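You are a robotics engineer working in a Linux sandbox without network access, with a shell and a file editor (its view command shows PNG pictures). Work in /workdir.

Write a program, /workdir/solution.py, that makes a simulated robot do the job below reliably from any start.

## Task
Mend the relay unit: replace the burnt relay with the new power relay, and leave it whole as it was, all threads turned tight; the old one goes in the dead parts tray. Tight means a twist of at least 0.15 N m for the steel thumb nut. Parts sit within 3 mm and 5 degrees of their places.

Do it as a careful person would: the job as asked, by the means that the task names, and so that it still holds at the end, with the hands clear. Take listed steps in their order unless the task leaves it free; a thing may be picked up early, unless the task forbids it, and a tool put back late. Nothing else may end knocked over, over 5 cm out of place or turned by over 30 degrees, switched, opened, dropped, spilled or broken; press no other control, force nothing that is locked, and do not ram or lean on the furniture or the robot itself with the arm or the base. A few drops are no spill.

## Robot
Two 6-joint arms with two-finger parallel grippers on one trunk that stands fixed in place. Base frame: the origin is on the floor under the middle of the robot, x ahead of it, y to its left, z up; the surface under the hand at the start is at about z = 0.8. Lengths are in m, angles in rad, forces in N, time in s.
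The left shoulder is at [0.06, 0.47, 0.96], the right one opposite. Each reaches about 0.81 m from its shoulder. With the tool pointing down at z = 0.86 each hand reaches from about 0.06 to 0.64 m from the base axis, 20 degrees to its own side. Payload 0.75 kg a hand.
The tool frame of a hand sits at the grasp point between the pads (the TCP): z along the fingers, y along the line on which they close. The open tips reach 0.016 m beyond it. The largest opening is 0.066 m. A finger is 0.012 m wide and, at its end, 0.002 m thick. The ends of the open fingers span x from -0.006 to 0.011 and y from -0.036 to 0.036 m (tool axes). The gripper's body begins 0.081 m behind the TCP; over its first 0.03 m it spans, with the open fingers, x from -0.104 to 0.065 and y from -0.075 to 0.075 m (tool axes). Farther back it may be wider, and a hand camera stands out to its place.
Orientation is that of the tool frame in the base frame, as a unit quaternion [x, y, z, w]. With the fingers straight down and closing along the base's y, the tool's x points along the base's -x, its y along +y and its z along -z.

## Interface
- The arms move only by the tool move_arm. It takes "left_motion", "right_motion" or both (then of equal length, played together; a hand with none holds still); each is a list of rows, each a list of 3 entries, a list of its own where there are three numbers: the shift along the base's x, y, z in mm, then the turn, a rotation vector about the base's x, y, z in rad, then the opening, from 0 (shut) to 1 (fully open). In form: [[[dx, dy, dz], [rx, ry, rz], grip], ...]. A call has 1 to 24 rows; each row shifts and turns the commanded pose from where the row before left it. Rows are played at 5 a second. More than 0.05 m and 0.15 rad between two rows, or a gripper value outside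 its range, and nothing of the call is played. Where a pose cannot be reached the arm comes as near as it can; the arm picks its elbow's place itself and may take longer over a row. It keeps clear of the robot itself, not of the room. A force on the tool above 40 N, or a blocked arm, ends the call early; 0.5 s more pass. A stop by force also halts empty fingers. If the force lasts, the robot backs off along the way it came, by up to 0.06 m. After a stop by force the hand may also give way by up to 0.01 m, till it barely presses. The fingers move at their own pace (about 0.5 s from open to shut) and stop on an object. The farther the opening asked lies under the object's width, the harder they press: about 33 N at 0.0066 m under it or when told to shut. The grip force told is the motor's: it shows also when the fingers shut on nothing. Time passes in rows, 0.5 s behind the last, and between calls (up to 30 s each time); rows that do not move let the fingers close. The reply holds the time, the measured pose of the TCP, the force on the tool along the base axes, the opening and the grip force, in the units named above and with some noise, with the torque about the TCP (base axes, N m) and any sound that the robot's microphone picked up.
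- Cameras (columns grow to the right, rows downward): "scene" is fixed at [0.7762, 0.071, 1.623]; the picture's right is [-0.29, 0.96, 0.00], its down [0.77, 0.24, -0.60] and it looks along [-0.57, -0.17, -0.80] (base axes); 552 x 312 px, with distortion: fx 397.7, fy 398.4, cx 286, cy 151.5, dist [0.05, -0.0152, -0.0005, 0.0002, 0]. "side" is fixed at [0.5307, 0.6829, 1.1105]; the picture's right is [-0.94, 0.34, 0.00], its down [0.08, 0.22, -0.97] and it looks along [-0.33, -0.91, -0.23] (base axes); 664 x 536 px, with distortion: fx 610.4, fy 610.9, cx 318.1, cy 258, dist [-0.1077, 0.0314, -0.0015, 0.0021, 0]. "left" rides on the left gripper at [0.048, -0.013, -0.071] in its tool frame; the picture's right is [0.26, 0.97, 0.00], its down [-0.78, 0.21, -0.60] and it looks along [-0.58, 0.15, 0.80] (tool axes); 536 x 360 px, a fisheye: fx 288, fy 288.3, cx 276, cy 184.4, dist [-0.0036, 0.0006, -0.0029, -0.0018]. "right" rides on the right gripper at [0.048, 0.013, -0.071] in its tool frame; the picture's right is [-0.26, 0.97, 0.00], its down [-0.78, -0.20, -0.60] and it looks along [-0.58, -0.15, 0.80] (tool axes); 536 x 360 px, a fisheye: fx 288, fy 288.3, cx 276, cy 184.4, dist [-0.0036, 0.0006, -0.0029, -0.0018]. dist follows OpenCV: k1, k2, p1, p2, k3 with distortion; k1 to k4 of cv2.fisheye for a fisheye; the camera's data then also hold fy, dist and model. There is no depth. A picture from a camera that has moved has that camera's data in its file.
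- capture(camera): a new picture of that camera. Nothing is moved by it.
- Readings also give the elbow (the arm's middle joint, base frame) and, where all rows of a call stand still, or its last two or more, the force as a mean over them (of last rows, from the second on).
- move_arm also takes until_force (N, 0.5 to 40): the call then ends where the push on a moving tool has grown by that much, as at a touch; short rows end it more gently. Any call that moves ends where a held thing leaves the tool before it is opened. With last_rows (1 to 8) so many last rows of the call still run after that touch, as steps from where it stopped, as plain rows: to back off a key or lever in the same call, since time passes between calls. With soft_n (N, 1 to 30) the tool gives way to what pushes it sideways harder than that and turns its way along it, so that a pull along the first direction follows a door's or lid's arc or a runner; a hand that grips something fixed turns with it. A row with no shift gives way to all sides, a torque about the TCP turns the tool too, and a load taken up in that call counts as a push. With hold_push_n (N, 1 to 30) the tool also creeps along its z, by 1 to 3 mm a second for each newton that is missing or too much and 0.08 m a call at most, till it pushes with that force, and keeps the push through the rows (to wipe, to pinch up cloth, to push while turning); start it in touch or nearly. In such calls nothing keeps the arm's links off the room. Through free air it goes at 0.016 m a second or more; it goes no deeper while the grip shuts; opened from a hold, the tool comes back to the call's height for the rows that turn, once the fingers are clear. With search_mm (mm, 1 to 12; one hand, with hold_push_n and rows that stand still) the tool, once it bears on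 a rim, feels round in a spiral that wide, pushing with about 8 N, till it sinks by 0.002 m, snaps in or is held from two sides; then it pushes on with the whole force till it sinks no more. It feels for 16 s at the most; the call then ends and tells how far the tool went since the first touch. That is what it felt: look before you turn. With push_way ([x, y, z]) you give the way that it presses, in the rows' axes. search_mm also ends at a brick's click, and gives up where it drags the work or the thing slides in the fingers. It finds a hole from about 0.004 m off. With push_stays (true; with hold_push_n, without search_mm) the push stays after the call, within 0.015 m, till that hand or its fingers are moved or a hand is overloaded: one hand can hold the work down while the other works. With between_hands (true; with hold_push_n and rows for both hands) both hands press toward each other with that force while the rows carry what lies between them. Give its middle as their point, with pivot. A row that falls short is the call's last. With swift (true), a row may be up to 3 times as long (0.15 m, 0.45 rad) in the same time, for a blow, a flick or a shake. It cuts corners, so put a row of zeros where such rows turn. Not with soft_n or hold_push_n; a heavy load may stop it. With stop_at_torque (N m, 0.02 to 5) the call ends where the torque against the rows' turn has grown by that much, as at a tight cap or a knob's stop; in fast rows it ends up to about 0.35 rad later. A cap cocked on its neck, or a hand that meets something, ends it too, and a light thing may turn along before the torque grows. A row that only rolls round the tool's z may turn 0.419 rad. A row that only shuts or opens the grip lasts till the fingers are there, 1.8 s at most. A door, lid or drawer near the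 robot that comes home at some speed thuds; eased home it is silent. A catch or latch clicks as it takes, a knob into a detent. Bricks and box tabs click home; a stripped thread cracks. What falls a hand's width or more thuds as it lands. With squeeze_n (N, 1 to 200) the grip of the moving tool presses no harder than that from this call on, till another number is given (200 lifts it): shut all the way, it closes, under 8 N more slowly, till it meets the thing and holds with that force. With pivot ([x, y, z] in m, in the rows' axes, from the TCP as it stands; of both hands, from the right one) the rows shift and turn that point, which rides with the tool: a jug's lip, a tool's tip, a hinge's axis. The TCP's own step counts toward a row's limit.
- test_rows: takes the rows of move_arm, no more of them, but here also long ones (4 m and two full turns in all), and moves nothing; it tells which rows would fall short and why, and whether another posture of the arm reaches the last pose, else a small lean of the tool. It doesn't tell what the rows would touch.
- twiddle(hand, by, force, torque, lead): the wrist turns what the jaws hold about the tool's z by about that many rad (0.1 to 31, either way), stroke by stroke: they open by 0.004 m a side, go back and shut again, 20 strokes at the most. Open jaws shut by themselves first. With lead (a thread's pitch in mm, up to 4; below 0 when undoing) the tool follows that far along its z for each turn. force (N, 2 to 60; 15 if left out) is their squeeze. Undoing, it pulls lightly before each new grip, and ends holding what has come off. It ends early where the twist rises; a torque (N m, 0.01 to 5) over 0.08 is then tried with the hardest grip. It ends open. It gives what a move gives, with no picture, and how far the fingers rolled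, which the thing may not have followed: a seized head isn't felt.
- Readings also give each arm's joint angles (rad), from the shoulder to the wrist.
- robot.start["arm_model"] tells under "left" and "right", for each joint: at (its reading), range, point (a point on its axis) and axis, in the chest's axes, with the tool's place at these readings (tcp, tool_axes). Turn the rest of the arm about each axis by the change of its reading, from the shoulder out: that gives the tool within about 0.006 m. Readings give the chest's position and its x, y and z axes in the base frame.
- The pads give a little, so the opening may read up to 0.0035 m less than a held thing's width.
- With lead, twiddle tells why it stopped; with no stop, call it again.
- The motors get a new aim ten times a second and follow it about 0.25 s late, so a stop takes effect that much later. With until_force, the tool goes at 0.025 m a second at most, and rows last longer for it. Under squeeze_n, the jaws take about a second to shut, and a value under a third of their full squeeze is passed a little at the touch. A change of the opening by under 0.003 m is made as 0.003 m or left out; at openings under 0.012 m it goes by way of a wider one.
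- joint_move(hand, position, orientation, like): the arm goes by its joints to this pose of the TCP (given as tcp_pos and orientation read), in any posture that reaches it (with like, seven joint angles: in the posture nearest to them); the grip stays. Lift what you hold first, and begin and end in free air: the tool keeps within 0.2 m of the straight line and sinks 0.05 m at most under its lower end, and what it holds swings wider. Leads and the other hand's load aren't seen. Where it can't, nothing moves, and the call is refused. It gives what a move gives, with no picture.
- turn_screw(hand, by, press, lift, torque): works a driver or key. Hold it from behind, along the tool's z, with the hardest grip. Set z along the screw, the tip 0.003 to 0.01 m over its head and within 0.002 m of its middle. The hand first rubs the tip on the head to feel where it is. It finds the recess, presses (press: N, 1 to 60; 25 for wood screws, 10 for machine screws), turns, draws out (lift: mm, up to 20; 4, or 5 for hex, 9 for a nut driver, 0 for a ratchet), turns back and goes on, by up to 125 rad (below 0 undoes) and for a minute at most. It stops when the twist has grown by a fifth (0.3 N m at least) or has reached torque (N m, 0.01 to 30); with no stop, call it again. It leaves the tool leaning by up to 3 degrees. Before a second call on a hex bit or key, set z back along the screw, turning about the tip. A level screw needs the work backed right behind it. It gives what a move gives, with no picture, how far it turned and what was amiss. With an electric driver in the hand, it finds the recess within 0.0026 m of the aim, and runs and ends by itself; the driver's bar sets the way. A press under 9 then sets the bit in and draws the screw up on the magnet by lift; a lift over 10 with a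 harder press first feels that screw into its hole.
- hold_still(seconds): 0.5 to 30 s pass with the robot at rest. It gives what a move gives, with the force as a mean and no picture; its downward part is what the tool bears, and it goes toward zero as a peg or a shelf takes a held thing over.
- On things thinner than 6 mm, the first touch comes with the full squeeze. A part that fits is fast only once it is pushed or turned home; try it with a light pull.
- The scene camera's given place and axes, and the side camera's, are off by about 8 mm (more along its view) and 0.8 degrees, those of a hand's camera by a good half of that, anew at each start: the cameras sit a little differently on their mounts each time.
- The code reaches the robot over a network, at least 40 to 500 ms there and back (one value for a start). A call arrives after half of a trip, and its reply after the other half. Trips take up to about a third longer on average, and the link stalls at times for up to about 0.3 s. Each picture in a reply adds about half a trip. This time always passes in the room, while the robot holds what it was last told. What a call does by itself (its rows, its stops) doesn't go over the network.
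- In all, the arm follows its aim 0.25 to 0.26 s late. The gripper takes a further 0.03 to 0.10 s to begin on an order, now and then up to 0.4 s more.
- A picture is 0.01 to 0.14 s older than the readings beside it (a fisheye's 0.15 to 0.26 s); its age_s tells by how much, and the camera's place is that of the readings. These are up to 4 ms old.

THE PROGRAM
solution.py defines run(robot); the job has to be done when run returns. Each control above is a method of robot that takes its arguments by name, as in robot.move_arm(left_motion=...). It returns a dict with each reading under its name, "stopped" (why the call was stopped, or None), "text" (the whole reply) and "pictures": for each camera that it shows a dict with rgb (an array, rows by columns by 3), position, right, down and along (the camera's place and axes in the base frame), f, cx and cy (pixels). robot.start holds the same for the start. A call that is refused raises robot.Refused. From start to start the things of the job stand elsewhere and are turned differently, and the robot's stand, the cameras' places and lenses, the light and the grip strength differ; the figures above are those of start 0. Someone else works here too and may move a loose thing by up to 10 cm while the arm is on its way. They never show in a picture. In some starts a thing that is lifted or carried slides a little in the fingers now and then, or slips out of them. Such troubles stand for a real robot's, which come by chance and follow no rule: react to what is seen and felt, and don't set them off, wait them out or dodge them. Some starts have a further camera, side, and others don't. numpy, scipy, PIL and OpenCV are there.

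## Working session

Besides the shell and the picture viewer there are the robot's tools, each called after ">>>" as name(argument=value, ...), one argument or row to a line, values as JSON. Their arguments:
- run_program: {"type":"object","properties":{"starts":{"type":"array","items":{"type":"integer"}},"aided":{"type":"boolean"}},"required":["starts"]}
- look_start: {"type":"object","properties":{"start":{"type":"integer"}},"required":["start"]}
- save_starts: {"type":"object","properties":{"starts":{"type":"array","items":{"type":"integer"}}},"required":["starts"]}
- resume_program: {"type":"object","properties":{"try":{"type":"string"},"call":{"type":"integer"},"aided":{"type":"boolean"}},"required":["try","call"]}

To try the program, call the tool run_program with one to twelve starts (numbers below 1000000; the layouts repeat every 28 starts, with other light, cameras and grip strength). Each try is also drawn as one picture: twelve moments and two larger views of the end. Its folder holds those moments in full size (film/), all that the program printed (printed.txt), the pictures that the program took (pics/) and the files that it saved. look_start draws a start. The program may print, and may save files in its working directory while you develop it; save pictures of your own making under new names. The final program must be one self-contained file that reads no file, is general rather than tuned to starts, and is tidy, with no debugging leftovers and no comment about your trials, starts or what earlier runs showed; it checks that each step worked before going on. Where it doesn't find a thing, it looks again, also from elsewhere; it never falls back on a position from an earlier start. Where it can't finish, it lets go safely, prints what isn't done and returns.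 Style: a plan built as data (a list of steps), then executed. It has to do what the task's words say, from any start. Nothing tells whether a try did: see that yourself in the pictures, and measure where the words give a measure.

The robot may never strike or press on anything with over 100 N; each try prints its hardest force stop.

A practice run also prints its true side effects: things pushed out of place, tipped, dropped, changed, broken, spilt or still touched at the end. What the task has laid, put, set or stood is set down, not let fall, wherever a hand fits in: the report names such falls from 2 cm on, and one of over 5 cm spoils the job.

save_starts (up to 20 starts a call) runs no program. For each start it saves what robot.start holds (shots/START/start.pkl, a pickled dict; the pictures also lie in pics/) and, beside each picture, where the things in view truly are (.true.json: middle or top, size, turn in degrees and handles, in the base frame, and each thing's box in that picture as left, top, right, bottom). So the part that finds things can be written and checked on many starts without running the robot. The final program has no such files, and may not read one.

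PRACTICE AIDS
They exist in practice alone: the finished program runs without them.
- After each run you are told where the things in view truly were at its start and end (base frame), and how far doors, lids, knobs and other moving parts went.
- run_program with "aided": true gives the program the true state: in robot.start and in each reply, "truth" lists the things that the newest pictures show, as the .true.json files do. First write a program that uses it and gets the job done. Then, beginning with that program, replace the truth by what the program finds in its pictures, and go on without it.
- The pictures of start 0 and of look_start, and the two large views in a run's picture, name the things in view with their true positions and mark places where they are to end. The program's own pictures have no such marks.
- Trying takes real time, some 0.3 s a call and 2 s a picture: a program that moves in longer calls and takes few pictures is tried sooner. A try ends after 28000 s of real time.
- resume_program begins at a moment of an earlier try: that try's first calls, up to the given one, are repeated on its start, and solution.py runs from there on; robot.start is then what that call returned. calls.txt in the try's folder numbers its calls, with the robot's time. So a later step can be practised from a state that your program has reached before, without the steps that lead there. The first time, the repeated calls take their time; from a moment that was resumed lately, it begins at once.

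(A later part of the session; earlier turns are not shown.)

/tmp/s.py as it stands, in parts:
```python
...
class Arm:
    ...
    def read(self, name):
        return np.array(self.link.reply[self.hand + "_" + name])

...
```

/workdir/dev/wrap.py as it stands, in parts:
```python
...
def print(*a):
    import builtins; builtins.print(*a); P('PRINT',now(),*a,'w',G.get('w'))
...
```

>>> run_program(
  starts=[112,113,114,115,116,117,118,119,120,121,122,123],
  aided=true,
)

```text
start 112: the program ran to its end; ended at 1453 s after 1076 calls; force stops 0; side effects: none; picture: runs/051_start112/film.png
truly, at the start (base frame, m): relay unit middle [0.378, -0.079, 0.849], turned -116.0 degrees; unit cover middle [0.378, -0.079, 0.864], turned -116.0 degrees; power relay middle [0.435, -0.354, 0.817], turned 99.0 degrees; steel thumb nut middle [0.42, -0.021, 0.892], turned -116.0 degrees; steel thumb nut middle [0.358, -0.147, 0.892], turned -116.0 degrees; dead parts tray top [0.424, 0.144, 0.804], turned -100.0 degrees; dead parts tray middle [0.424, 0.144, 0.812], turned -100.0 degrees; jumper board middle [0.617, 0.017, 0.811], turned -73.0 degrees; relay holder middle [0.46, -0.299, 0.814], turned -90.0 degrees; edge connector adapter middle [0.6, -0.048, 0.804], turned -95.0 degrees; 20-pin memory chip marked 006 middle [0.604, -0.099, 0.805], turned -102.0 degrees; 20-pin memory chip marked 005 middle [0.614, -0.1, 0.805], turned -112.0 degrees; clear relay middle [0.648, -0.058, 0.812], turned -83.0 degrees; 16-pin memory chip middle [0.628, -0.104, 0.805], turned -98.0 degrees; printer port bracket middle [0.677, 0.028, 0.813], turned -82.0 degrees; slot cover middle [0.647, -0.128, 0.805], turned -59.0 degrees
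truly, at the end (base frame, m): relay unit middle [0.374, -0.08, 0.849], turned -114.0 degrees; unit cover middle [0.374, -0.08, 0.864], turned -114.0 degrees; power relay middle [0.348, -0.069, 0.855], turned -114.0 degrees; steel thumb nut middle [0.414, -0.021, 0.892], turned -167.0 degrees; steel thumb nut middle [0.356, -0.149, 0.892], turned -111.0 degrees; burnt relay middle [0.422, 0.146, 0.816], turned -131.0 degrees; dead parts tray top [0.424, 0.144, 0.804], turned -100.0 degrees; spare memory chip middle [0.574, 0.532, 0.806], turned -90.0 degrees; cell contact slider middle [0.6, -0.459, 0.839], slid to 0.0 (shut 0.0, open 0.007); relay holder middle [0.46, -0.299, 0.814], turned -90.0 degrees; spare memory chip middle [0.6, 0.532, 0.806], turned -98.0 degrees; chip tray middle [0.6, 0.56, 0.805], turned -90.0 degrees; cell tester load key middle [0.618, -0.509, 0.828], slid to -0.0 (shut 0.0, open 0.002); aa battery middle [0.61, -0.577, 0.807], turned 0.0 degrees; aa battery middle [0.61, -0.605, 0.807], turned 0.0 degrees; chip tester test key middle [0.618, 0.412, 0.84], slid to -0.0 (shut 0.0, open 0.002)
truly, parts that move: cell contact slider slides from 0 (shut) to 7 (open) mm: 0 at the start, 0 to 0 on the way, 0 at the end; cell tester load key slides from 0 (shut) to 2 (open) mm: -0 at the start, -0 to -0 on the way, -0 at the end; test socket lid turns from 0 (shut) to 105 (open) degrees: -0 at the start, -0 to -0 on the way, -0 at the end; chip tester power switch slides from 0 (shut) to 12 (open) mm: 0 at the start, 0 to 0 on the way, 0 at the end; chip tester test key slides from 0 (shut) to 2 (open) mm: -0 at the start, -0 to -0 on the way, -0 at the end
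Done #1076 t1453

start 113: the program ran to its end; ended at 1612 s after 1110 calls; force stops 0; side effects: none; picture: runs/051_start113/film.png
truly, at the start (base frame, m): relay unit middle [0.416, -0.08, 0.849], turned -72.0 degrees; unit cover middle [0.416, -0.08, 0.864], turned -72.0 degrees; power relay middle [0.477, -0.278, 0.822], turned 36.0 degrees; steel thumb nut middle [0.405, -0.01, 0.892], turned -72.0 degrees; steel thumb nut middle [0.449, -0.143, 0.892], turned -72.0 degrees; dead parts tray top [0.474, 0.116, 0.804], turned -84.0 degrees; dead parts tray middle [0.474, 0.116, 0.812], turned -84.0 degrees; relay holder middle [0.528, -0.267, 0.814], turned -118.0 degrees
truly, at the end (base frame, m): relay unit middle [0.408, -0.086, 0.849], turned -73.0 degrees; unit cover middle [0.408, -0.086, 0.864], turned -73.0 degrees; power relay middle [0.366, -0.049, 0.855], turned -73.0 degrees; power relay middle [0.38, -0.095, 0.855], turned -73.0 degrees; steel thumb nut middle [0.398, -0.016, 0.892], turned -76.0 degrees; steel thumb nut middle [0.44, -0.149, 0.892], turned -61.0 degrees; burnt relay middle [0.469, 0.12, 0.816], turned -132.0 degrees; dead parts tray top [0.474, 0.116, 0.804], turned -84.0 degrees; spare memory chip middle [0.624, 0.532, 0.806], turned -90.0 degrees; relay holder middle [0.528, -0.267, 0.814], turned -118.0 degrees; spare memory chip middle [0.65, 0.532, 0.806], turned -98.0 degrees; aa battery middle [0.66, -0.577, 0.807], turned 0.0 degrees; chip tray middle [0.65, 0.56, 0.805], turned -90.0 degrees; aa battery middle [0.66, -0.605, 0.807], turned 0.0 degrees; aa battery middle [0.66, -0.633, 0.807], turned 0.0 degrees
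truly, parts that move: cell contact slider slides from 0 (shut) to 7 (open) mm: 0 at the start, 0 to 0 on the way, 0 at the end; chip tester test key slides from 0 (shut) to 2 (open) mm: -0 at the start, -0 to -0 on the way, -0 at the end; cell tester load key slides from 0 (shut) to 2 (open) mm: -0 at the start, -0 to -0 on the way, -0 at the end; chip tester power switch slides from 0 (shut) to 12 (open) mm: 0 at the start, 0 to 0 on the way, 0 at the end; test socket lid turns from 0 (shut) to 105 (open) degrees: -0 at the start, -0 to -0 on the way, -0 at the end
Done #1110 t1612

start 114: the program ran to its end; ended at 1744 s after 1110 calls; force stops 0; side effects: none; picture: runs/051_start114/film.png
truly, at the start (base frame, m): relay unit middle [0.401, -0.111, 0.849], turned -87.0 degrees; unit cover middle [0.401, -0.111, 0.864], turned -87.0 degrees; power relay middle [0.412, -0.357, 0.814], turned -66.0 degrees; steel thumb nut middle [0.409, -0.041, 0.892], turned -87.0 degrees; steel thumb nut middle [0.416, -0.181, 0.892], turned -87.0 degrees; dead parts tray top [0.431, 0.167, 0.804], turned -86.0 degrees; dead parts tray middle [0.431, 0.167, 0.812], turned -86.0 degrees; relay holder middle [0.43, -0.279, 0.814], turned -76.0 degrees; jumper board middle [0.567, 0.017, 0.811], turned -73.0 degrees; edge connector adapter middle [0.55, -0.048, 0.804], turned -95.0 degrees; 20-pin memory chip marked 006 middle [0.554, -0.099, 0.805], turned -102.0 degrees; 20-pin memory chip marked 005 middle [0.564, -0.1, 0.805], turned -112.0 degrees; clear relay middle [0.598, -0.058, 0.812], turned -83.0 degrees; 16-pin memory chip middle [0.578, -0.104, 0.805], turned -98.0 degrees; printer port bracket middle [0.627, 0.028, 0.813], turned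 -82.0 degrees; tin signal modulator middle [0.578, -0.193, 0.813], turned -98.0 degrees
truly, at the end (base frame, m): relay unit middle [0.395, -0.113, 0.849], turned -85.0 degrees; unit cover middle [0.395, -0.113, 0.864], turned -85.0 degrees; power relay middle [0.367, -0.116, 0.855], turned -85.0 degrees; steel thumb nut middle [0.401, -0.043, 0.892], turned -86.0 degrees; steel thumb nut middle [0.413, -0.182, 0.892], turned -73.0 degrees; burnt relay middle [0.43, 0.164, 0.816], turned -130.0 degrees; dead parts tray top [0.431, 0.166, 0.804], turned -86.0 degrees; spare memory chip middle [0.524, 0.532, 0.806], turned -90.0 degrees; cell contact slider middle [0.55, -0.459, 0.839], slid to 0.0 (shut 0.0, open 0.007); sprung cell contact middle [0.558, -0.459, 0.836], slid to -0.0 (shut 0.0, open 0.004); cell tester load key middle [0.568, -0.509, 0.828], slid to -0.0 (shut 0.0, open 0.002); spare memory chip middle [0.55, 0.532, 0.806], turned -98.0 degrees; chip tray middle [0.55, 0.56, 0.805], turned -90.0 degrees; aa battery middle [0.56, -0.577, 0.807], turned 0.0 degrees; aa battery middle [0.56, -0.605, 0.807], turned 0.0 degrees; aa battery middle [0.56, -0.633, 0.807], turned 0.0 degrees
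truly, parts that move: cell contact slider slides from 0 (shut) to 7 (open) mm: 0 at the start, 0 to 0 on the way, 0 at the end; sprung cell contact slides from 0 (shut) to 4 (open) mm: -0 at the start, -0 to -0 on the way, -0 at the end; cell tester load key slides from 0 (shut) to 2 (open) mm: -0 at the start, -0 to -0 on the way, -0 at the end; chip tester test key slides from 0 (shut) to 2 (open) mm: -0 at the start, -0 to -0 on the way, -0 at the end; chip tester power switch slides from 0 (shut) to 12 (open) mm: 0 at the start, 0 to 0 on the way, 0 at the end; test socket lid turns from 0 (shut) to 105 (open) degrees: -0 at the start, -0 to -0 on the way, -0 at the end
Could not pull out the burnt relay: the burnt relay slipped out of the right hand.
Could not put the left nut on: the thumb nut slipped out of the right hand.
Done #1110 t1744

start 115: the program ran to its end; ended at 1333 s after 1004 calls; force stops 0; side effects: none; picture: runs/051_start115/film.png
truly, at the start (base frame, m): relay unit middle [0.342, -0.055, 0.849], turned -109.0 degrees; unit cover middle [0.342, -0.055, 0.864], turned -109.0 degrees; power relay middle [0.433, -0.269, 0.833], turned -98.0 degrees; steel thumb nut middle [0.376, 0.007, 0.892], turned -109.0 degrees; steel thumb nut middle [0.33, -0.125, 0.892], turned -109.0 degrees; dead parts tray top [0.408, 0.168, 0.804], turned -118.0 degrees; dead parts tray middle [0.408, 0.168, 0.812], turned -118.0 degrees; relay holder middle [0.431, -0.269, 0.814], turned -98.0 degrees; jumper board middle [0.567, 0.067, 0.811], turned -73.0 degrees; edge connector adapter middle [0.55, 0.002, 0.804], turned -95.0 degrees; 20-pin memory chip marked 006 middle [0.554, -0.049, 0.805], turned -102.0 degrees; 20-pin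 memory chip marked 005 middle [0.564, -0.05, 0.805], turned -112.0 degrees; clear relay middle [0.598, -0.008, 0.812], turned -83.0 degrees; tin signal modulator middle [0.578, -0.143, 0.813], turned -98.0 degrees; 16-pin memory chip middle [0.578, -0.054, 0.805], turned -98.0 degrees; printer port bracket middle [0.627, 0.078, 0.813], turned -82.0 degrees
truly, at the end (base frame, m): relay unit middle [0.338, -0.056, 0.849], turned -107.0 degrees; unit cover middle [0.338, -0.056, 0.864], turned -107.0 degrees; power relay middle [0.311, -0.049, 0.855], turned -107.0 degrees; steel thumb nut middle [0.369, 0.007, 0.892], turned -98.0 degrees; steel thumb nut middle [0.329, -0.127, 0.892], turned -108.0 degrees; burnt relay middle [0.403, 0.17, 0.816], turned -131.0 degrees; dead parts tray top [0.408, 0.168, 0.804], turned -118.0 degrees; cell contact slider middle [0.55, -0.409, 0.839], slid to 0.0 (shut 0.0, open 0.007); aa battery middle [0.56, -0.555, 0.807], turned 0.0 degrees; aa battery middle [0.56, -0.527, 0.807], turned 0.0 degrees; aa battery middle [0.56, -0.583, 0.807], turned 0.0 degrees; cell tester load key middle [0.568, -0.459, 0.828], slid to -0.0 (shut 0.0, open 0.002); cell tester middle [0.58, -0.435, 0.821], turned -90.0 degrees; relay holder middle [0.431, -0.269, 0.814], turned -98.0 degrees; chip tester middle [0.595, 0.42, 0.828], turned -90.0 degrees; solder reel middle [0.545, -0.785, 0.812], turned -82.0 degrees
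truly, parts that move: cell contact slider slides from 0 (shut) to 7 (open) mm: 0 at the start, 0 to 0 on the way, 0 at the end; cell tester load key slides from 0 (shut) to 2 (open) mm: -0 at the start, -0 to -0 on the way, -0 at the end; chip tester power switch slides from 0 (shut) to 12 (open) mm: 0 at the start, 0 to 0 on the way, 0 at the end; test socket lid turns from 0 (shut) to 105 (open) degrees: -0 at the start, -0 to -0 on the way, -0 at the end; chip tester test key slides from 0 (shut) to 2 (open) mm: -0 at the start, -0 to -0 on the way, -0 at the end; sprung cell contact slides from 0 (shut) to 4 (open) mm: -0 at the start, -0 to -0 on the way, -0 at the end
Done #1004 t1333

start 116: the program ran to its end; ended at 1928 s after 1129 calls; force stops 0; side effects: none; picture: runs/051_start116/film.png
truly, at the start (base frame, m): relay unit middle [0.49, -0.139, 0.849], turned -70.0 degrees; unit cover middle [0.49, -0.139, 0.864], turned -70.0 degrees; power relay middle [0.461, -0.309, 0.822], turned 107.0 degrees; steel thumb nut middle [0.478, -0.069, 0.892], turned -70.0 degrees; steel thumb nut middle [0.525, -0.201, 0.892], turned -70.0 degrees; dead parts tray top [0.524, 0.102, 0.804], turned -115.0 degrees; dead parts tray middle [0.524, 0.102, 0.812], turned -115.0 degrees; relay holder middle [0.476, -0.334, 0.814], turned -73.0 degrees; jumper board middle [0.667, -0.033, 0.811], turned -73.0 degrees; edge connector adapter middle [0.65, -0.099, 0.804], turned -95.0 degrees; 20-pin memory chip marked 006 middle [0.654, -0.15, 0.805], turned -102.0 degrees; 20-pin memory chip marked 005 middle [0.664, -0.151, 0.805], turned -112.0 degrees; tin signal modulator middle [0.678, -0.243, 0.813], turned -98.0 degrees; clear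 relay middle [0.698, -0.108, 0.812], turned -83.0 degrees; printer port bracket middle [0.727, -0.022, 0.813], turned -82.0 degrees; chip tester power switch middle [0.667, 0.294, 0.845], slid to 0.0 (shut 0.0, open 0.012)
truly, at the end (base frame, m): relay unit middle [0.481, -0.144, 0.849], turned -69.0 degrees; unit cover middle [0.481, -0.144, 0.864], turned -69.0 degrees; power relay middle [0.454, -0.154, 0.855], turned -69.0 degrees; steel thumb nut middle [0.468, -0.074, 0.892], turned -37.0 degrees; steel thumb nut middle [0.517, -0.206, 0.892], turned -75.0 degrees; burnt relay middle [0.521, 0.104, 0.816], turned -128.0 degrees; dead parts tray top [0.524, 0.102, 0.804], turned -115.0 degrees; relay holder middle [0.476, -0.334, 0.814], turned -73.0 degrees; cell contact slider middle [0.65, -0.509, 0.839], slid to 0.0 (shut 0.0, open 0.007); spare memory chip middle [0.624, 0.482, 0.806], turned -90.0 degrees; aa battery middle [0.66, -0.627, 0.807], turned 0.0 degrees; chip tray middle [0.65, 0.51, 0.805], turned -90.0 degrees; cell tester middle [0.68, -0.535, 0.821], turned -90.0 degrees; spare memory chip middle [0.65, 0.482, 0.806], turned -98.0 degrees
truly, parts that move: chip tester power switch slides from 0 (shut) to 12 (open) mm: 0 at the start, 0 to 0 on the way, 0 at the end; cell contact slider slides from 0 (shut) to 7 (open) mm: 0 at the start, 0 to 0 on the way, 0 at the end; sprung cell contact slides from 0 (shut) to 4 (open) mm: -0 at the start, -0 to -0 on the way, -0 at the end; cell tester load key slides from 0 (shut) to 2 (open) mm: -0 at the start, -0 to -0 on the way, -0 at the end; chip tester test key slides from 0 (shut) to 2 (open) mm: -0 at the start, -0 to -0 on the way, -0 at the end; test socket lid turns from 0 (shut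) to 105 (open) degrees: -0 at the start, -0 to -0 on the way, -0 at the end
Could not plug in the new relay: the new relay is not home.
Done #1129 t1928

start 117: the program ran to its end; ended at 1353 s after 1021 calls; force stops 0; side effects: none; picture: runs/051_start117/film.png
truly, at the start (base frame, m): relay unit middle [0.288, -0.027, 0.849], turned -91.0 degrees; unit cover middle [0.288, -0.027, 0.864], turned -91.0 degrees; power relay middle [0.415, -0.142, 0.818], turned 48.0 degrees; steel thumb nut middle [0.301, 0.043, 0.892], turned -91.0 degrees; steel thumb nut middle [0.299, -0.097, 0.892], turned -91.0 degrees; dead parts tray top [0.375, 0.235, 0.804], turned -46.0 degrees; relay holder middle [0.4, -0.194, 0.814], turned -96.0 degrees; dead parts tray middle [0.375, 0.235, 0.812], turned -46.0 degrees; edge connector adapter middle [0.55, 0.102, 0.804], turned -95.0 degrees; 20-pin memory chip marked 006 middle [0.554, 0.051, 0.805], turned -102.0 degrees; jumper board middle [0.567, 0.167, 0.811], turned -73.0 degrees; tin signal modulator middle [0.578, -0.043, 0.813], turned -98.0 degrees; 20-pin memory chip marked 005 middle [0.564, 0.05, 0.805], turned -112.0 degrees; red wire middle [0.581, -0.067, 0.803]; cell contact slider middle [0.55, -0.309, 0.839], slid to 0.0 (shut 0.0, open 0.007); orange wire middle [0.589, -0.066, 0.805]
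truly, at the end (base frame, m): relay unit middle [0.284, -0.031, 0.849], turned -88.0 degrees; unit cover middle [0.285, -0.031, 0.864], turned -88.0 degrees; power relay middle [0.257, -0.032, 0.855], turned -88.0 degrees; steel thumb nut middle [0.294, 0.04, 0.892], turned -81.0 degrees; steel thumb nut middle [0.299, -0.1, 0.892], turned -76.0 degrees; burnt relay middle [0.372, 0.24, 0.816], turned -129.0 degrees; dead parts tray top [0.375, 0.235, 0.804], turned -46.0 degrees; chip tester power switch middle [0.567, 0.494, 0.845], slid to 0.0 (shut 0.0, open 0.012); chip tester test key middle [0.568, 0.562, 0.84], slid to -0.0 (shut 0.0, open 0.002); aa battery middle [0.56, -0.483, 0.807], turned 0.0 degrees; solder reel middle [0.545, -0.685, 0.812], turned -82.0 degrees; test socket lid middle [0.613, 0.556, 0.853], turned to -0.0 degrees (shut 0.0, open 105.0); aa battery middle [0.56, -0.455, 0.807], turned 0.0 degrees; chip tester middle [0.595, 0.52, 0.828], turned -90.0 degrees; aa battery middle [0.56, -0.427, 0.807], turned 0.0 degrees; chip tray middle [0.55, 0.71, 0.805], turned -90.0 degrees
truly, parts that move: cell contact slider slides from 0 (shut) to 7 (open) mm: 0 at the start, 0 to 0 on the way, 0 at the end; cell tester load key slides from 0 (shut) to 2 (open) mm: -0 at the start, -0 to -0 on the way, -0 at the end; sprung cell contact slides from 0 (shut) to 4 (open) mm: -0 at the start, -0 to -0 on the way, -0 at the end; chip tester test key slides from 0 (shut) to 2 (open) mm: -0 at the start, -0 to -0 on the way, -0 at the end; chip tester power switch slides from 0 (shut) to 12 (open) mm: 0 at the start, 0 to 0 on the way, 0 at the end; test socket lid turns from 0 (shut) to 105 (open) degrees: -0 at the start, -0 to -0 on the way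, -0 at the end
Done #1021 t1353

start 118: the program ran to its end; ended at 1383 s after 1024 calls; force stops 0; side effects: none; picture: runs/051_start118/film.png
truly, at the start (base frame, m): relay unit middle [0.456, -0.169, 0.849], turned -75.0 degrees; unit cover middle [0.456, -0.169, 0.864], turned -75.0 degrees; power relay middle [0.555, -0.331, 0.822], turned -124.0 degrees; steel thumb nut middle [0.45, -0.098, 0.892], turned -75.0 degrees; steel thumb nut middle [0.485, -0.234, 0.892], turned -75.0 degrees; dead parts tray top [0.521, 0.106, 0.804], turned -120.0 degrees; dead parts tray middle [0.521, 0.106, 0.812], turned -120.0 degrees; relay holder middle [0.542, -0.363, 0.814], turned -92.0 degrees; jumper board middle [0.667, -0.033, 0.811], turned -73.0 degrees; 20-pin memory chip marked 006 middle [0.654, -0.15, 0.805], turned -102.0 degrees; edge connector adapter middle [0.65, -0.099, 0.804], turned -95.0 degrees; tin signal modulator middle [0.678, -0.243, 0.813], turned -98.0 degrees; 20-pin memory chip marked 005 middle [0.664, -0.151, 0.805], turned -112.0 degrees; red wire middle [0.681, -0.267, 0.803]; 16-pin memory chip middle [0.678, -0.154, 0.805], turned -98.0 degrees; orange wire middle [0.689, -0.266, 0.805]
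truly, at the end (base frame, m): relay unit middle [0.437, -0.173, 0.849], turned -71.0 degrees; unit cover middle [0.437, -0.173, 0.864], turned -71.0 degrees; power relay middle [0.411, -0.182, 0.855], turned -71.0 degrees; steel thumb nut middle [0.425, -0.103, 0.892], turned -57.0 degrees; steel thumb nut middle [0.472, -0.235, 0.892], turned -53.0 degrees; burnt relay middle [0.519, 0.108, 0.816], turned -129.0 degrees; dead parts tray top [0.521, 0.106, 0.804], turned -120.0 degrees; relay holder middle [0.542, -0.363, 0.814], turned -92.0 degrees; spare memory chip middle [0.624, 0.482, 0.806], turned -90.0 degrees; chip tray middle [0.65, 0.51, 0.805], turned -90.0 degrees; spare memory chip middle [0.65, 0.482, 0.806], turned -98.0 degrees; aa battery middle [0.66, -0.627, 0.807], turned 0.0 degrees; cell tester middle [0.68, -0.535, 0.821], turned -90.0 degrees; aa battery middle [0.66, -0.655, 0.807], turned 0.0 degrees
truly, parts that move: cell contact slider slides from 0 (shut) to 7 (open) mm: 0 at the start, 0 to 0 on the way, 0 at the end; cell tester load key slides from 0 (shut) to 2 (open) mm: -0 at the start, -0 to -0 on the way, -0 at the end; chip tester test key slides from 0 (shut) to 2 (open) mm: -0 at the start, -0 to -0 on the way, -0 at the end; chip tester power switch slides from 0 (shut) to 12 (open) mm: 0 at the start, 0 to 0 on the way, 0 at the end; sprung cell contact slides from 0 (shut) to 4 (open) mm: -0 at the start, -0 to -0 on the way, -0 at the end; test socket lid turns from 0 (shut) to 105 (open) degrees: -0 at the start, -0 to -0 on the way, -0 at the end
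Done #1024 t1383

start 119: the program ran to its end; ended at 1733 s after 1186 calls; force stops 0; side effects: none; picture: runs/051_start119/film.png
truly, at the start (base frame, m): relay unit middle [0.349, -0.062, 0.849], turned -48.0 degrees; unit cover middle [0.349, -0.062, 0.864], turned -48.0 degrees; power relay middle [0.38, -0.201, 0.822], turned -100.0 degrees; steel thumb nut middle [0.311, -0.001, 0.892], turned -48.0 degrees; steel thumb nut middle [0.404, -0.106, 0.892], turned -48.0 degrees; dead parts tray top [0.414, 0.18, 0.804], turned -94.0 degrees; dead parts tray middle [0.414, 0.18, 0.812], turned -94.0 degrees; relay holder middle [0.41, -0.247, 0.814], turned -108.0 degrees; jumper board middle [0.567, 0.067, 0.811], turned -73.0 degrees; edge connector adapter middle [0.55, 0.001, 0.804], turned -95.0 degrees; tin signal modulator middle [0.578, -0.143, 0.813], turned -98.0 degrees; 20-pin memory chip marked 006 middle [0.554, -0.05, 0.805], turned -102.0 degrees; red wire middle [0.581, -0.167, 0.803]; 20-pin memory chip marked 005 middle [0.564, -0.051, 0.805], turned -112.0 degrees; orange wire middle [0.589, -0.166, 0.805]; blue wire middle [0.59, -0.181, 0.804]
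truly, at the end (base frame, m): relay unit middle [0.342, -0.068, 0.849], turned -46.0 degrees; unit cover middle [0.342, -0.068, 0.864], turned -46.0 degrees; power relay middle [0.288, -0.053, 0.855], turned -46.0 degrees; power relay middle [0.322, -0.087, 0.855], turned -46.0 degrees; steel thumb nut middle [0.301, -0.009, 0.892], turned 163.0 degrees; steel thumb nut middle [0.399, -0.109, 0.892], turned -21.0 degrees; burnt relay middle [0.41, 0.183, 0.816], turned -128.0 degrees; dead parts tray top [0.414, 0.18, 0.804], turned -94.0 degrees; spare memory chip middle [0.524, 0.582, 0.806], turned -90.0 degrees; spare memory chip middle [0.55, 0.582, 0.806], turned -98.0 degrees; chip tester test key middle [0.568, 0.462, 0.84], slid to -0.0 (shut 0.0, open 0.002); aa battery middle [0.56, -0.583, 0.807], turned 0.0 degrees; chip tray middle [0.55, 0.61, 0.805], turned -90.0 degrees; spare memory chip middle [0.576, 0.582, 0.806], turned -82.0 degrees; chip tester power switch middle [0.567, 0.394, 0.845], slid to 0.0 (shut 0.0, open 0.012); cell tester middle [0.58, -0.435, 0.821], turned -90.0 degrees
truly, parts that move: cell contact slider slides from 0 (shut) to 7 (open) mm: 0 at the start, 0 to 0 on the way, 0 at the end; chip tester test key slides from 0 (shut) to 2 (open) mm: -0 at the start, -0 to -0 on the way, -0 at the end; chip tester power switch slides from 0 (shut) to 12 (open) mm: 0 at the start, 0 to 0 on the way, 0 at the end; test socket lid turns from 0 (shut) to 105 (open) degrees: -0 at the start, -0 to -0 on the way, -0 at the end; cell tester load key slides from 0 (shut) to 2 (open) mm: -0 at the start, -0 to -0 on the way, -0 at the end; sprung cell contact slides from 0 (shut) to 4 (open) mm: -0 at the start, -0 to -0 on the way,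 -0 at the end
Done #1186 t1733

start 120: the program ran to its end; ended at 1980 s after 1132 calls; force stops 0; side effects: none; picture: runs/051_start120/film.png
truly, at the start (base frame, m): relay unit middle [0.412, -0.09, 0.849], turned -106.0 degrees; unit cover middle [0.412, -0.09, 0.864], turned -106.0 degrees; power relay middle [0.386, -0.263, 0.822], turned 139.0 degrees; steel thumb nut middle [0.442, -0.026, 0.892], turned -106.0 degrees; steel thumb nut middle [0.404, -0.161, 0.892], turned -106.0 degrees; dead parts tray top [0.353, 0.137, 0.804], turned -86.0 degrees; dead parts tray middle [0.353, 0.137, 0.812], turned -86.0 degrees; relay holder middle [0.415, -0.279, 0.814], turned -117.0 degrees; jumper board middle [0.567, 0.067, 0.811], turned -73.0 degrees; edge connector adapter middle [0.55, 0.001, 0.804], turned -95.0 degrees; 20-pin memory chip marked 006 middle [0.554, -0.05, 0.805], turned -102.0 degrees; 20-pin memory chip marked 005 middle [0.564, -0.051, 0.805], turned -112.0 degrees; clear relay middle [0.598, -0.008, 0.812], turned -83.0 degrees; 16-pin memory chip middle [0.578, -0.054, 0.805], turned -98.0 degrees; printer port bracket middle [0.627, 0.078, 0.813], turned -82.0 degrees; slot cover middle [0.597, -0.078, 0.805], turned -59.0 degrees
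truly, at the end (base frame, m): relay unit middle [0.406, -0.093, 0.849], turned -103.0 degrees; unit cover middle [0.407, -0.093, 0.864], turned -103.0 degrees; power relay middle [0.39, -0.04, 0.855], turned -103.0 degrees; power relay middle [0.379, -0.087, 0.855], turned -103.0 degrees; power relay middle [0.368, -0.134, 0.855], turned -103.0 degrees; steel thumb nut middle [0.434, -0.028, 0.892], turned -84.0 degrees; steel thumb nut middle [0.402, -0.164, 0.892], turned -95.0 degrees; burnt relay middle [0.346, 0.14, 0.816], turned -139.0 degrees; dead parts tray top [0.353, 0.137, 0.804], turned -86.0 degrees; chip tester test key middle [0.568, 0.462, 0.84], slid to -0.0 (shut 0.0, open 0.002); cell contact slider middle [0.55, -0.409, 0.839], slid to 0.0 (shut 0.0, open 0.007); chip tray middle [0.55, 0.61, 0.805], turned -90.0 degrees; aa battery middle [0.56, -0.555, 0.807], turned 0.0 degrees; aa battery middle [0.56, -0.527, 0.807], turned 0.0 degrees; cell tester load key middle [0.568, -0.459, 0.828], slid to -0.0 (shut 0.0, open 0.002); aa battery middle [0.56, -0.583, 0.807], turned 0.0 degrees
truly, parts that move: cell contact slider slides from 0 (shut) to 7 (open) mm: 0 at the start, 0 to 0 on the way, 0 at the end; cell tester load key slides from 0 (shut) to 2 (open) mm: -0 at the start, -0 to -0 on the way, -0 at the end; test socket lid turns from 0 (shut) to 105 (open) degrees: -0 at the start, -0 to -0 on the way, -0 at the end; sprung cell contact slides from 0 (shut) to 4 (open) mm: -0 at the start, -0 to -0 on the way, -0 at the end; chip tester test key slides from 0 (shut) to 2 (open) mm: -0 at the start, -0 to -0 on the way, -0 at the end; chip tester power switch slides from 0 (shut) to 12 (open) mm: 0 at the start, 0 to 0 on the way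, 0 at the end
Could not plug in the new relay: the new relay is not home.
Done #1132 t1980

start 121: the program ran to its end; ended at 2023 s after 1202 calls; force stops 0; side effects: none; picture: runs/051_start121/film.png
truly, at the start (base frame, m): relay unit middle [0.338, -0.196, 0.849], turned -81.0 degrees; unit cover middle [0.338, -0.196, 0.864], turned -81.0 degrees; power relay middle [0.373, -0.364, 0.833], turned -106.0 degrees; steel thumb nut middle [0.339, -0.125, 0.892], turned -81.0 degrees; steel thumb nut middle [0.361, -0.263, 0.892], turned -81.0 degrees; dead parts tray top [0.388, 0.028, 0.804], turned 169.0 degrees; dead parts tray middle [0.388, 0.028, 0.812], turned 169.0 degrees; relay holder middle [0.371, -0.363, 0.814], turned -106.0 degrees; cell contact slider middle [0.55, -0.509, 0.839], slid to 0.0 (shut 0.0, open 0.007); sprung cell contact middle [0.558, -0.509, 0.836], slid to -0.0 (shut 0.0, open 0.004); jumper board middle [0.567, -0.033, 0.811], turned -73.0 degrees; edge connector adapter middle [0.55, -0.098, 0.804], turned -95.0 degrees; cell tester load key middle [0.568, -0.559, 0.828], slid to -0.0 (shut 0.0, open 0.002); 20-pin memory chip marked 006 middle [0.554, -0.149, 0.805], turned -102.0 degrees; cell tester middle [0.58, -0.535, 0.821], turned -90.0 degrees; 20-pin memory chip marked 005 middle [0.564, -0.15, 0.805], turned -112.0 degrees
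truly, at the end (base frame, m): relay unit middle [0.333, -0.199, 0.849], turned -80.0 degrees; unit cover middle [0.333, -0.199, 0.864], turned -80.0 degrees; power relay middle [0.305, -0.204, 0.855], turned -80.0 degrees; power relay middle [0.313, -0.251, 0.855], turned -80.0 degrees; steel thumb nut middle [0.333, -0.128, 0.892], turned -81.0 degrees; steel thumb nut middle [0.356, -0.266, 0.892], turned -126.0 degrees; burnt relay middle [0.386, 0.031, 0.816], turned -144.0 degrees; dead parts tray top [0.388, 0.028, 0.804], turned 169.0 degrees; relay holder middle [0.371, -0.363, 0.814], turned -107.0 degrees; cell contact slider middle [0.55, -0.509, 0.839], slid to 0.0 (shut 0.0, open 0.007); sprung cell contact middle [0.558, -0.509, 0.836], slid to -0.0 (shut 0.0, open 0.004); chip tray middle [0.55, 0.51, 0.805], turned -90.0 degrees; cell tester load key middle [0.568, -0.559, 0.828], slid to -0.0 (shut 0.0, open 0.002); aa battery middle [0.56, -0.627, 0.807], turned 0.0 degrees; cell tester middle [0.58, -0.535, 0.821], turned -90.0 degrees; aa battery middle [0.56, -0.655, 0.807], turned 0.0 degrees
truly, parts that move: cell contact slider slides from 0 (shut) to 7 (open) mm: 0 at the start, 0 to 0 on the way, 0 at the end; sprung cell contact slides from 0 (shut) to 4 (open) mm: -0 at the start, -0 to -0 on the way, -0 at the end; cell tester load key slides from 0 (shut) to 2 (open) mm: -0 at the start, -0 to -0 on the way, -0 at the end; chip tester test key slides from 0 (shut) to 2 (open) mm: -0 at the start, -0 to -0 on the way, -0 at the end; test socket lid turns from 0 (shut) to 105 (open) degrees: -0 at the start, -0 to -0 on the way, -0 at the end; chip tester power switch slides from 0 (shut) to 12 (open) mm: 0 at the start, 0 to 0 on the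 way, 0 at the end
Could not put the right nut on: the thumb nut slipped out of the right hand.
Could not put the right nut on: the thumb nut slipped out of the right hand.
Done #1202 t2023

start 122: the program ran to its end; ended at 1755 s after 1134 calls; force stops 0; side effects: none; picture: runs/051_start122/film.png
truly, at the start (base frame, m): relay unit middle [0.435, -0.028, 0.849], turned -70.0 degrees; unit cover middle [0.435, -0.028, 0.864], turned -70.0 degrees; power relay middle [0.396, -0.226, 0.814], turned 178.0 degrees; steel thumb nut middle [0.422, 0.042, 0.892], turned -70.0 degrees; steel thumb nut middle [0.471, -0.09, 0.892], turned -70.0 degrees; dead parts tray top [0.416, 0.193, 0.804], turned -94.0 degrees; dead parts tray middle [0.416, 0.193, 0.812], turned -94.0 degrees; relay holder middle [0.468, -0.243, 0.814], turned -76.0 degrees; jumper board middle [0.617, 0.067, 0.811], turned -73.0 degrees; edge connector adapter middle [0.6, 0.001, 0.804], turned -95.0 degrees; tin signal modulator middle [0.628, -0.143, 0.813], turned -98.0 degrees; 20-pin memory chip marked 006 middle [0.604, -0.05, 0.805], turned -102.0 degrees; red wire middle [0.631, -0.167, 0.803]; 20-pin memory chip marked 005 middle [0.614, -0.051, 0.805], turned -112.0 degrees; orange wire middle [0.639, -0.166, 0.805]
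truly, at the end (base frame, m): relay unit middle [0.427, -0.035, 0.849], turned -70.0 degrees; unit cover middle [0.427, -0.035, 0.864], turned -70.0 degrees; power relay middle [0.401, -0.045, 0.855], turned -70.0 degrees; steel thumb nut middle [0.414, 0.034, 0.892], turned -82.0 degrees; steel thumb nut middle [0.463, -0.097, 0.892], turned -61.0 degrees; burnt relay middle [0.415, 0.197, 0.816], turned -128.0 degrees; dead parts tray top [0.416, 0.193, 0.804], turned -94.0 degrees; chip tester test key middle [0.618, 0.462, 0.84], slid to -0.0 (shut 0.0, open 0.002); chip tray middle [0.6, 0.61, 0.805], turned -90.0 degrees; cell contact slider middle [0.6, -0.409, 0.839], slid to 0.0 (shut 0.0, open 0.007); aa battery middle [0.61, -0.555, 0.807], turned 0.0 degrees; aa battery middle [0.61, -0.527, 0.807], turned 0.0 degrees; aa battery middle [0.61, -0.583, 0.807], turned 0.0 degrees; cell tester load key middle [0.618, -0.459, 0.828], slid to -0.0 (shut 0.0, open 0.002); chip tester power switch middle [0.617, 0.394, 0.845], slid to 0.0 (shut 0.0, open 0.012); test socket lid middle [0.663, 0.456, 0.853], turned to -0.0 degrees (shut 0.0, open 105.0)
truly, parts that move: cell contact slider slides from 0 (shut) to 7 (open) mm: 0 at the start, 0 to 0 on the way, 0 at the end; cell tester load key slides from 0 (shut) to 2 (open) mm: -0 at the start, -0 to -0 on the way, -0 at the end; chip tester test key slides from 0 (shut) to 2 (open) mm: -0 at the start, -0 to -0 on the way, -0 at the end; chip tester power switch slides from 0 (shut) to 12 (open) mm: 0 at the start, 0 to 0 on the way, 0 at the end; test socket lid turns from 0 (shut) to 105 (open) degrees: -0 at the start, -0 to -0 on the way, -0 at the end; sprung cell contact slides from 0 (shut) to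 4 (open) mm: -0 at the start, -0 to -0 on the way, -0 at the end
Could not plug in the new relay: the new relay is not home.
Done #1134 t1755

start 123: the program ran to its end; ended at 1375 s after 1043 calls; force stops 0; side effects: none; picture: runs/051_start123/film.png
truly, at the start (base frame, m): relay unit middle [0.395, -0.003, 0.849], turned -89.0 degrees; unit cover middle [0.395, -0.003, 0.864], turned -89.0 degrees; power relay middle [0.459, -0.193, 0.819], turned 75.0 degrees; steel thumb nut middle [0.405, 0.068, 0.892], turned -89.0 degrees; steel thumb nut middle [0.408, -0.072, 0.892], turned -89.0 degrees; dead parts tray top [0.428, 0.239, 0.804], turned 39.0 degrees; dead parts tray middle [0.428, 0.239, 0.812], turned 39.0 degrees; relay holder middle [0.508, -0.156, 0.814], turned -90.0 degrees; edge connector adapter middle [0.6, 0.102, 0.804], turned -95.0 degrees; jumper board middle [0.617, 0.167, 0.811], turned -73.0 degrees; cell contact slider middle [0.6, -0.309, 0.839], slid to 0.0 (shut 0.0, open 0.007); 20-pin memory chip marked 006 middle [0.604, 0.051, 0.805], turned -102.0 degrees; tin signal modulator middle [0.628, -0.043, 0.813], turned -98.0 degrees; red wire middle [0.631, -0.067, 0.803]; 20-pin memory chip marked 005 middle [0.614, 0.05, 0.805], turned -112.0 degrees; blue wire middle [0.64, -0.081, 0.804]
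truly, at the end (base frame, m): relay unit middle [0.39, -0.005, 0.849], turned -88.0 degrees; unit cover middle [0.39, -0.005, 0.864], turned -88.0 degrees; power relay middle [0.362, -0.007, 0.855], turned -88.0 degrees; steel thumb nut middle [0.4, 0.065, 0.892], turned -77.0 degrees; steel thumb nut middle [0.404, -0.075, 0.892], turned -87.0 degrees; burnt relay middle [0.412, 0.246, 0.816], turned -122.0 degrees; dead parts tray top [0.428, 0.238, 0.804], turned 39.0 degrees; chip tester power switch middle [0.617, 0.494, 0.845], slid to 0.0 (shut 0.0, open 0.012); aa battery middle [0.61, -0.483, 0.807], turned 0.0 degrees; solder reel middle [0.595, -0.685, 0.812], turned -82.0 degrees; aa battery middle [0.61, -0.455, 0.807], turned 0.0 degrees; aa battery middle [0.61, -0.427, 0.807], turned 0.0 degrees; test socket lid middle [0.663, 0.556, 0.853], turned to -0.0 degrees (shut 0.0, open 105.0); chip tester middle [0.645, 0.52, 0.828], turned -90.0 degrees; dead parts tray middle [0.428, 0.238, 0.812], turned 39.0 degrees; chip tray middle [0.6, 0.71, 0.805], turned -90.0 degrees
truly, parts that move: cell contact slider slides from 0 (shut) to 7 (open) mm: 0 at the start, 0 to 0 on the way, 0 at the end; chip tester test key slides from 0 (shut) to 2 (open) mm: -0 at the start, -0 to -0 on the way, -0 at the end; chip tester power switch slides from 0 (shut) to 12 (open) mm: 0 at the start, 0 to 0 on the way, 0 at the end; test socket lid turns from 0 (shut) to 105 (open) degrees: -0 at the start, -0 to -0 on the way, -0 at the end; cell tester load key slides from 0 (shut) to 2 (open) mm: -0 at the start, -0 to -0 on the way, -0 at the end; sprung cell contact slides from 0 (shut) to 4 (open) mm: -0 at the start, -0 to -0 on the way, -0 at the end
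Done #1043 t1375
```

```bash
cd /workdir; cat > dev/chk.py <<'E'
import sys,glob,re
for f in sorted(glob.glob('/workdir/runs/%s_start*/log.txt'%sys.argv[1]),key=lambda f:int(f.split('start')[1].split('/')[0])):
    L=open(f).read().split('\n'); out=[f.split('/')[-2]]
    for l in L:
        m=re.match(r'  proud p\d+ new relay (\[.*?\]) (\S+) (?:T\[\S+ \S+ (\S+) y\S+ (t\d+))?',l)
        if m: out.append('R'+m.group(1)+' %s %s'%(m.group(3),m.group(4)))
    steps=re.split(r'STEP ',open(f).read())
    for s in steps:
        if s.startswith(('13','15')):
            st=re.findall(r'stroke (\S+) (\S+) (True|False) to (\S+)',s)
            out.append('|'+' '.join(('*' if b=='True' else '')+t for r,a,b,t in st if float(a)<0.6 or b=='True'))
    out.append('feel%d'%sum('feel_in' in l for l in L)); out.append('sprang%d'%sum('sprang' in l for l in L))
    print(' '.join(out))
E
python3 dev/chk.py 051
```

```text
051_start112 R[-1.5 -1.2 1.1] 855 t2 |0.50 0.50 *0.24 *0.24 0.45 0.45 |0.50 0.49 0.51 0.50 0.49 0.50 *0.18 *0.13 0.45 0.46 feel1 sprang13
051_start113 R[-1.0 -0.9 0.9] 855 t2 |0.50 0.50 *0.18 *0.15 0.46 0.46 |0.52 0.48 0.51 *0.02 *0.03 0.45 0.45 feel0 sprang6
051_start114 R[0.5 0.3 -0.5] 855 t1 |0.50 0.51 *0.19 *0.20 0.43 0.47 |0.50 0.50 *0.08 *0.06 0.46 0.44 feel1 sprang7
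051_start115 R[-0.8 -1.1 0.6] 855 t2 |0.49 0.52 0.50 *0.10 *0.08 0.44 0.47 |0.49 0.49 *0.22 *0.21 0.45 0.45 feel2 sprang4
051_start116 R[-4.1 -1.7 1.2] 856 t6 R[-1.0 -0.3 0.6] 855 t1 |0.49 0.51 *0.20 *0.26 0.46 0.44 |0.50 0.49 *0.32 *0.36 0.45 0.45 feel1 sprang9
051_start117 R[0.0 -0.6 0.1] 855 t1 |0.51 0.50 0.51 *0.22 *0.21 0.45 0.43 |0.49 0.50 *0.20 *0.30 0.45 0.44 feel1 sprang8
051_start118 R[-0.2 0.1 0.6] 855 t1 |0.50 0.51 *0.29 *0.41 0.44 0.44 |0.49 *0.45 0.50 *0.12 0.45 0.46 feel2 sprang7
051_start119 R[0.0 -0.0 0.1] 855 t0 |0.51 0.49 *0.04 *0.21 0.45 0.45 |0.49 0.49 0.52 0.50 0.50 0.50 0.50 *0.31 *0.25 0.45 0.44 feel1 sprang3
051_start120 R[-4.0 0.8 1.4] 856 t6 R[-0.1 -0.0 0.7] 855 t0 |0.51 0.49 *0.21 *0.18 0.45 0.45 |0.50 0.49 0.51 *0.22 *0.18 0.45 0.45 feel1 sprang13
051_start121 R[0.4 0.1 -0.3] 855 t0 |0.52 0.49 *0.09 *0.11 0.45 0.44 |0.51 0.51 *0.12 *0.13 0.45 0.44 feel1 sprang9
051_start122 R[-3.1 -1.1 0.1] 859 t8 R[-0.5 -0.0 1.5] 855 t1 |0.50 0.50 *0.07 0.49 *0.22 0.43 0.45 |0.50 0.50 *0.41 *0.11 0.44 0.46 feel2 sprang5
051_start123 R[0.7 -0.7 -1.9] 855 t2 |0.50 0.50 *0.06 *0.09 0.45 0.44 |0.51 0.50 *0.27 0.50 0.49 *0.45 0.45 0.43 feel1 sprang11
```

```bash
cd /workdir; for d in runs/051_* runs/047_*; do echo -n "${d#runs/} "; grep -o "grasp [a-z]* thumb nut w [0-9.]* f [0-9.]*" $d/log.txt | awk '{printf "%s:%s ", substr($2,1,1), $8}' | cut -c1-30; done; grep -h "stroke" runs/051_start123/log.txt | tail -9; grep -n "STEP 15" -A60 runs/051_start123/log.txt | grep '!!' | tail -5 | cut -c1-250
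```

```text
051_start112 r:30.3 r:29.9 r:30.1 r:30.2 
051_start113 r:33.6 r:33.1 r:32.8 r:32.8 
051_start114 r:32.8 r:32.8 r:33.5 r:33.1 r:
051_start115 l:33.5 r:33.1 r:32.9 l:33.3 
051_start116 r:33.1 r:32.8 r:33.2 r:33.1 
051_start117 l:30.0 r:30.1 r:29.8 l:30.0 
051_start118 r:33.2 r:32.6 r:32.8 r:33.0 
051_start119 r:32.9 r:32.7 r:32.4 r:33.3 
051_start120 r:33.0 r:33.0 r:33.1 r:33.1 
051_start121 r:31.9 r:31.8 r:32.2 r:32.0 r:
051_start122 l:33.1 r:33.1 r:32.8 l:33.3 
051_start123 l:29.0 r:29.2 r:29.0 l:28.9 
047_start1 r:28.4 r:28.0 r:27.6 r:28.6 
047_start11 l:33.1 r:33.2 r:33.1 l:33.1 
047_start13 r:33.0 r:33.3 r:33.7 r:32.6 r:
047_start15 r:33.0 r:33.1 
047_start17 l:32.9 r:32.7 r:33.3 l:32.3 
047_start22 l:31.1 r:30.9 r:31.2 l:31.0 l:
047_start24 r:33.4 r:32.8 r:32.0 r:33.1 
047_start25 l:32.7 r:33.0 r:32.8 l:32.4 
047_start26 r:32.8 r:32.7 r:33.2 r:33.4 
047_start4 r:32.7 r:32.8 
047_start5 l:32.5 r:33.1 r:33.2 l:33.0 
047_start7 r:29.0 r:28.5 r:29.1 r:29.4 r:
   stroke 0.1 4.18 False to 4.17 err [0.7 -3.2 0.1] #970 t1280
   stroke 0.0 0.50 False to 0.51 err [-0.9 -0.3 -0.2] #978 t1291
   stroke 0.0 0.50 False to 0.50 err [0.5 -0.2 0.7] #984 t1300
   stroke 0.0 0.50 True to 0.27 err [-0.1 -1.0 -3.1] #994 t1312
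   stroke 0.0 0.50 False to 0.50 err [-0.3 -0.1 1.0] #1002 t1323
   stroke 0.0 0.50 False to 0.49 err [-1.3 -0.1 0.3] #1010 t1333
   stroke 0.0 0.50 True to 0.45 err [1.0 0.5 -3.1] #1017 t1343
   stroke 0.0 0.45 False to 0.45 err [0.7 0.2 -0.7] #1027 t1354
   stroke 0.0 0.45 False to 0.43 err [-2.3 1.3 -0.7] #1038 t1367
262-   !! #992 t1310 ['stopped in row 7 (left hand): the torque grew by the amount asked; the commanded pose is now the measured one']
269-   !! #1015 t1341 ['stopped in row 11 (left hand): the torque grew by the amount asked; the commanded pose is now the measured one']
```

```bash
cd /workdir; python3 - <<'E'
import glob,re,collections,numpy as np
D=collections.defaultdict(list)
for f in glob.glob('runs/*/log.txt'):
    s=int(f.split('start')[1].split('/')[0])
    D[s]+=[float(x) for x in re.findall(r'grasp \w+ .*? w \S+ f (\S+)',open(f).read())]
print(sorted((round(np.median(v),1),s) for s,v in D.items() if v))
E
grep -l twiddle runs/*/log.txt runs/*/printed.txt runs/*/calls.txt 2>/dev/null | head -20; ls dev
```

```text
[(np.float64(28.0), 1), (np.float64(28.9), 27), (np.float64(29.0), 7), (np.float64(29.0), 123), (np.float64(30.0), 117), (np.float64(30.1), 112), (np.float64(31.2), 22), (np.float64(31.9), 8), (np.float64(31.9), 121), (np.float64(32.8), 2), (np.float64(32.8), 6), (np.float64(32.9), 0), (np.float64(32.9), 24), (np.float64(32.9), 113), (np.float64(32.9), 114), (np.float64(32.9), 119), (np.float64(33.0), 3), (np.float64(33.0), 4), (np.float64(33.0), 5), (np.float64(33.0), 10), (np.float64(33.0), 11), (np.float64(33.0), 13), (np.float64(33.0), 15), (np.float64(33.0), 17), (np.float64(33.0), 20), (np.float64(33.0), 23), (np.float64(33.0), 25), (np.float64(33.0), 26), (np.float64(33.0), 118), (np.float64(33.0), 120), (np.float64(33.1), 9),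 (np.float64(33.1), 12), (np.float64(33.1), 14), (np.float64(33.1), 18), (np.float64(33.1), 19), (np.float64(33.1), 115), (np.float64(33.1), 116), (np.float64(33.1), 122), (np.float64(33.2), 16)]
runs/044_start13/log.txt
runs/044_start14/log.txt
runs/044_start16/log.txt
runs/044_start18/log.txt
runs/044_start19/log.txt
runs/044_start20/log.txt
runs/044_start22/log.txt
runs/044_start23/log.txt
runs/044_start27/log.txt
runs/044_start3/log.txt
runs/044_start5/log.txt
runs/044_start9/log.txt
runs/013_start15/calls.txt
runs/044_start13/calls.txt
runs/044_start14/calls.txt
runs/044_start16/calls.txt
runs/044_start18/calls.txt
runs/044_start19/calls.txt
runs/044_start20/calls.txt
runs/044_start22/calls.txt
an1.py
an10.py
an11.py
an12.py
an13.py
an14.py
an15.py
an16.py
an17.py
an18.py
an19.py
an2.py
an20.py
an21.py
an22.py
an23.py
an24.py
an25.py
an26.py
an27.py
an28.py
an29.py
an3.py
an30.py
an31.py
an32.py
an33.py
an34.py
an35.py
an4.py
an5.py
an6.py
an7.py
an8.py
an9.py
base0.py
brown_cases.pkl
bundle.py
chk.py
dbg.py
e1.py
e10.py
e11.py
e12.py
e13.py
e14.py
e15.py
e16.py
e17.py
e2.py
e20.py
e3.py
e4.py
e5.py
e6.py
e7.py
e8.py
e9.py
ed.py
he005.pkl
k.py
kin.py
lib.py
lint.py
mk_brown.py
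open.pkl
pk.py
plot.py
plug_exp.py
relay_ref.pkl
res005.pkl
res005b.pkl
src_033
src_040
src_043
src_045
src_047
src_050
t_brown.py
t_brown2.py
t_flat.py
t_nut.py
t_place.py
t_proud.py
t_refit.py
t_relay.py
truth.py
v0.py
v1.py
wrap.py
x.py
x_drop.py
x_seat.py
```

```bash
cd /workdir; grep -h -B3 -A2 twiddle runs/044_start22/log.txt | cut -c1-330 | head -30; grep -h -E "stroke 0.0" runs/047_start1/log.txt | cut -c1-40 | tr '\n' ';'; echo; grep -h -E "stroke 0.0" runs/047_start7/log.txt | cut -c4-34 | tr '\n' ';'
```

```text
   stroke 0.0 0.50 True to 0.43 err [1.2 1.9 -0.2] #223 t341
TWIST 0.23 True T[475 -134 892 y-103.0 t0]T[447 -69 849 y-76.0 t0]
   !! #230 t426 ['fingers rolled: 0.017', 'strokes: 3', 'stopped: the arm has no room for the strokes']
TWIST twiddle ['fingers rolled: 0.017', 'strokes: 3', 'stopped: the arm has no room for the strokes'] 31.3
TWIST after T[476 -134 892 y-103.0 t0]T[447 -69 849 y-76.0 t0]
STEP 4 take off the left nut #234 t431
   stroke 0.0 0.50 False to 0.49 err [0.;   stroke 0.0 0.50 False to 0.50 err [0.;   stroke 0.0 0.50 True to 0.14 err [0.7;   stroke 0.0 0.50 True to 0.10 err [1.2;   stroke 0.0 0.45 False to 0.45 err [0.;   stroke 0.0 0.45 False to 0.45 err [-3;   stroke 0.0 0.50 False to 0.50 err [0.;   stroke 0.0 0.50 False to 0.49 err [1.;   stroke 0.0 0.50 False to 0.50 err [3.;   stroke 0.0 0.50 False to 0.51 err [0.;   stroke 0.0 0.50 False to 0.49 err [-1;   stroke 0.0 0.50 False to 0.50 err [-1;   stroke 0.0 0.50 True to 0.03 err [0.9;   stroke 0.0 0.50 False to 0.50 err [-0;   stroke 0.0 0.50 True to 0.10 err [0.0;   stroke 0.0 0.45 False to 0.44 err [-1;   stroke 0.0 0.45 False to 0.45 err [-1;
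stroke 0.0 0.50 False to 0.50 e;stroke 0.0 0.50 False to 0.50 e;stroke 0.0 0.50 True to 0.18 er;stroke 0.0 0.50 True to 0.18 er;stroke 0.0 0.45 False to 0.45 e;stroke 0.0 0.45 False to 0.46 e;stroke 0.0 0.50 False to 0.50 e;stroke 0.0 0.50 False to 0.49 e;stroke 0.0 0.50 True to 0.10 er;stroke 0.0 0.50 True to 0.11 er;stroke 0.0 0.45 False to 0.44 e;stroke 0.0 0.45 False to 0.46 e;
```

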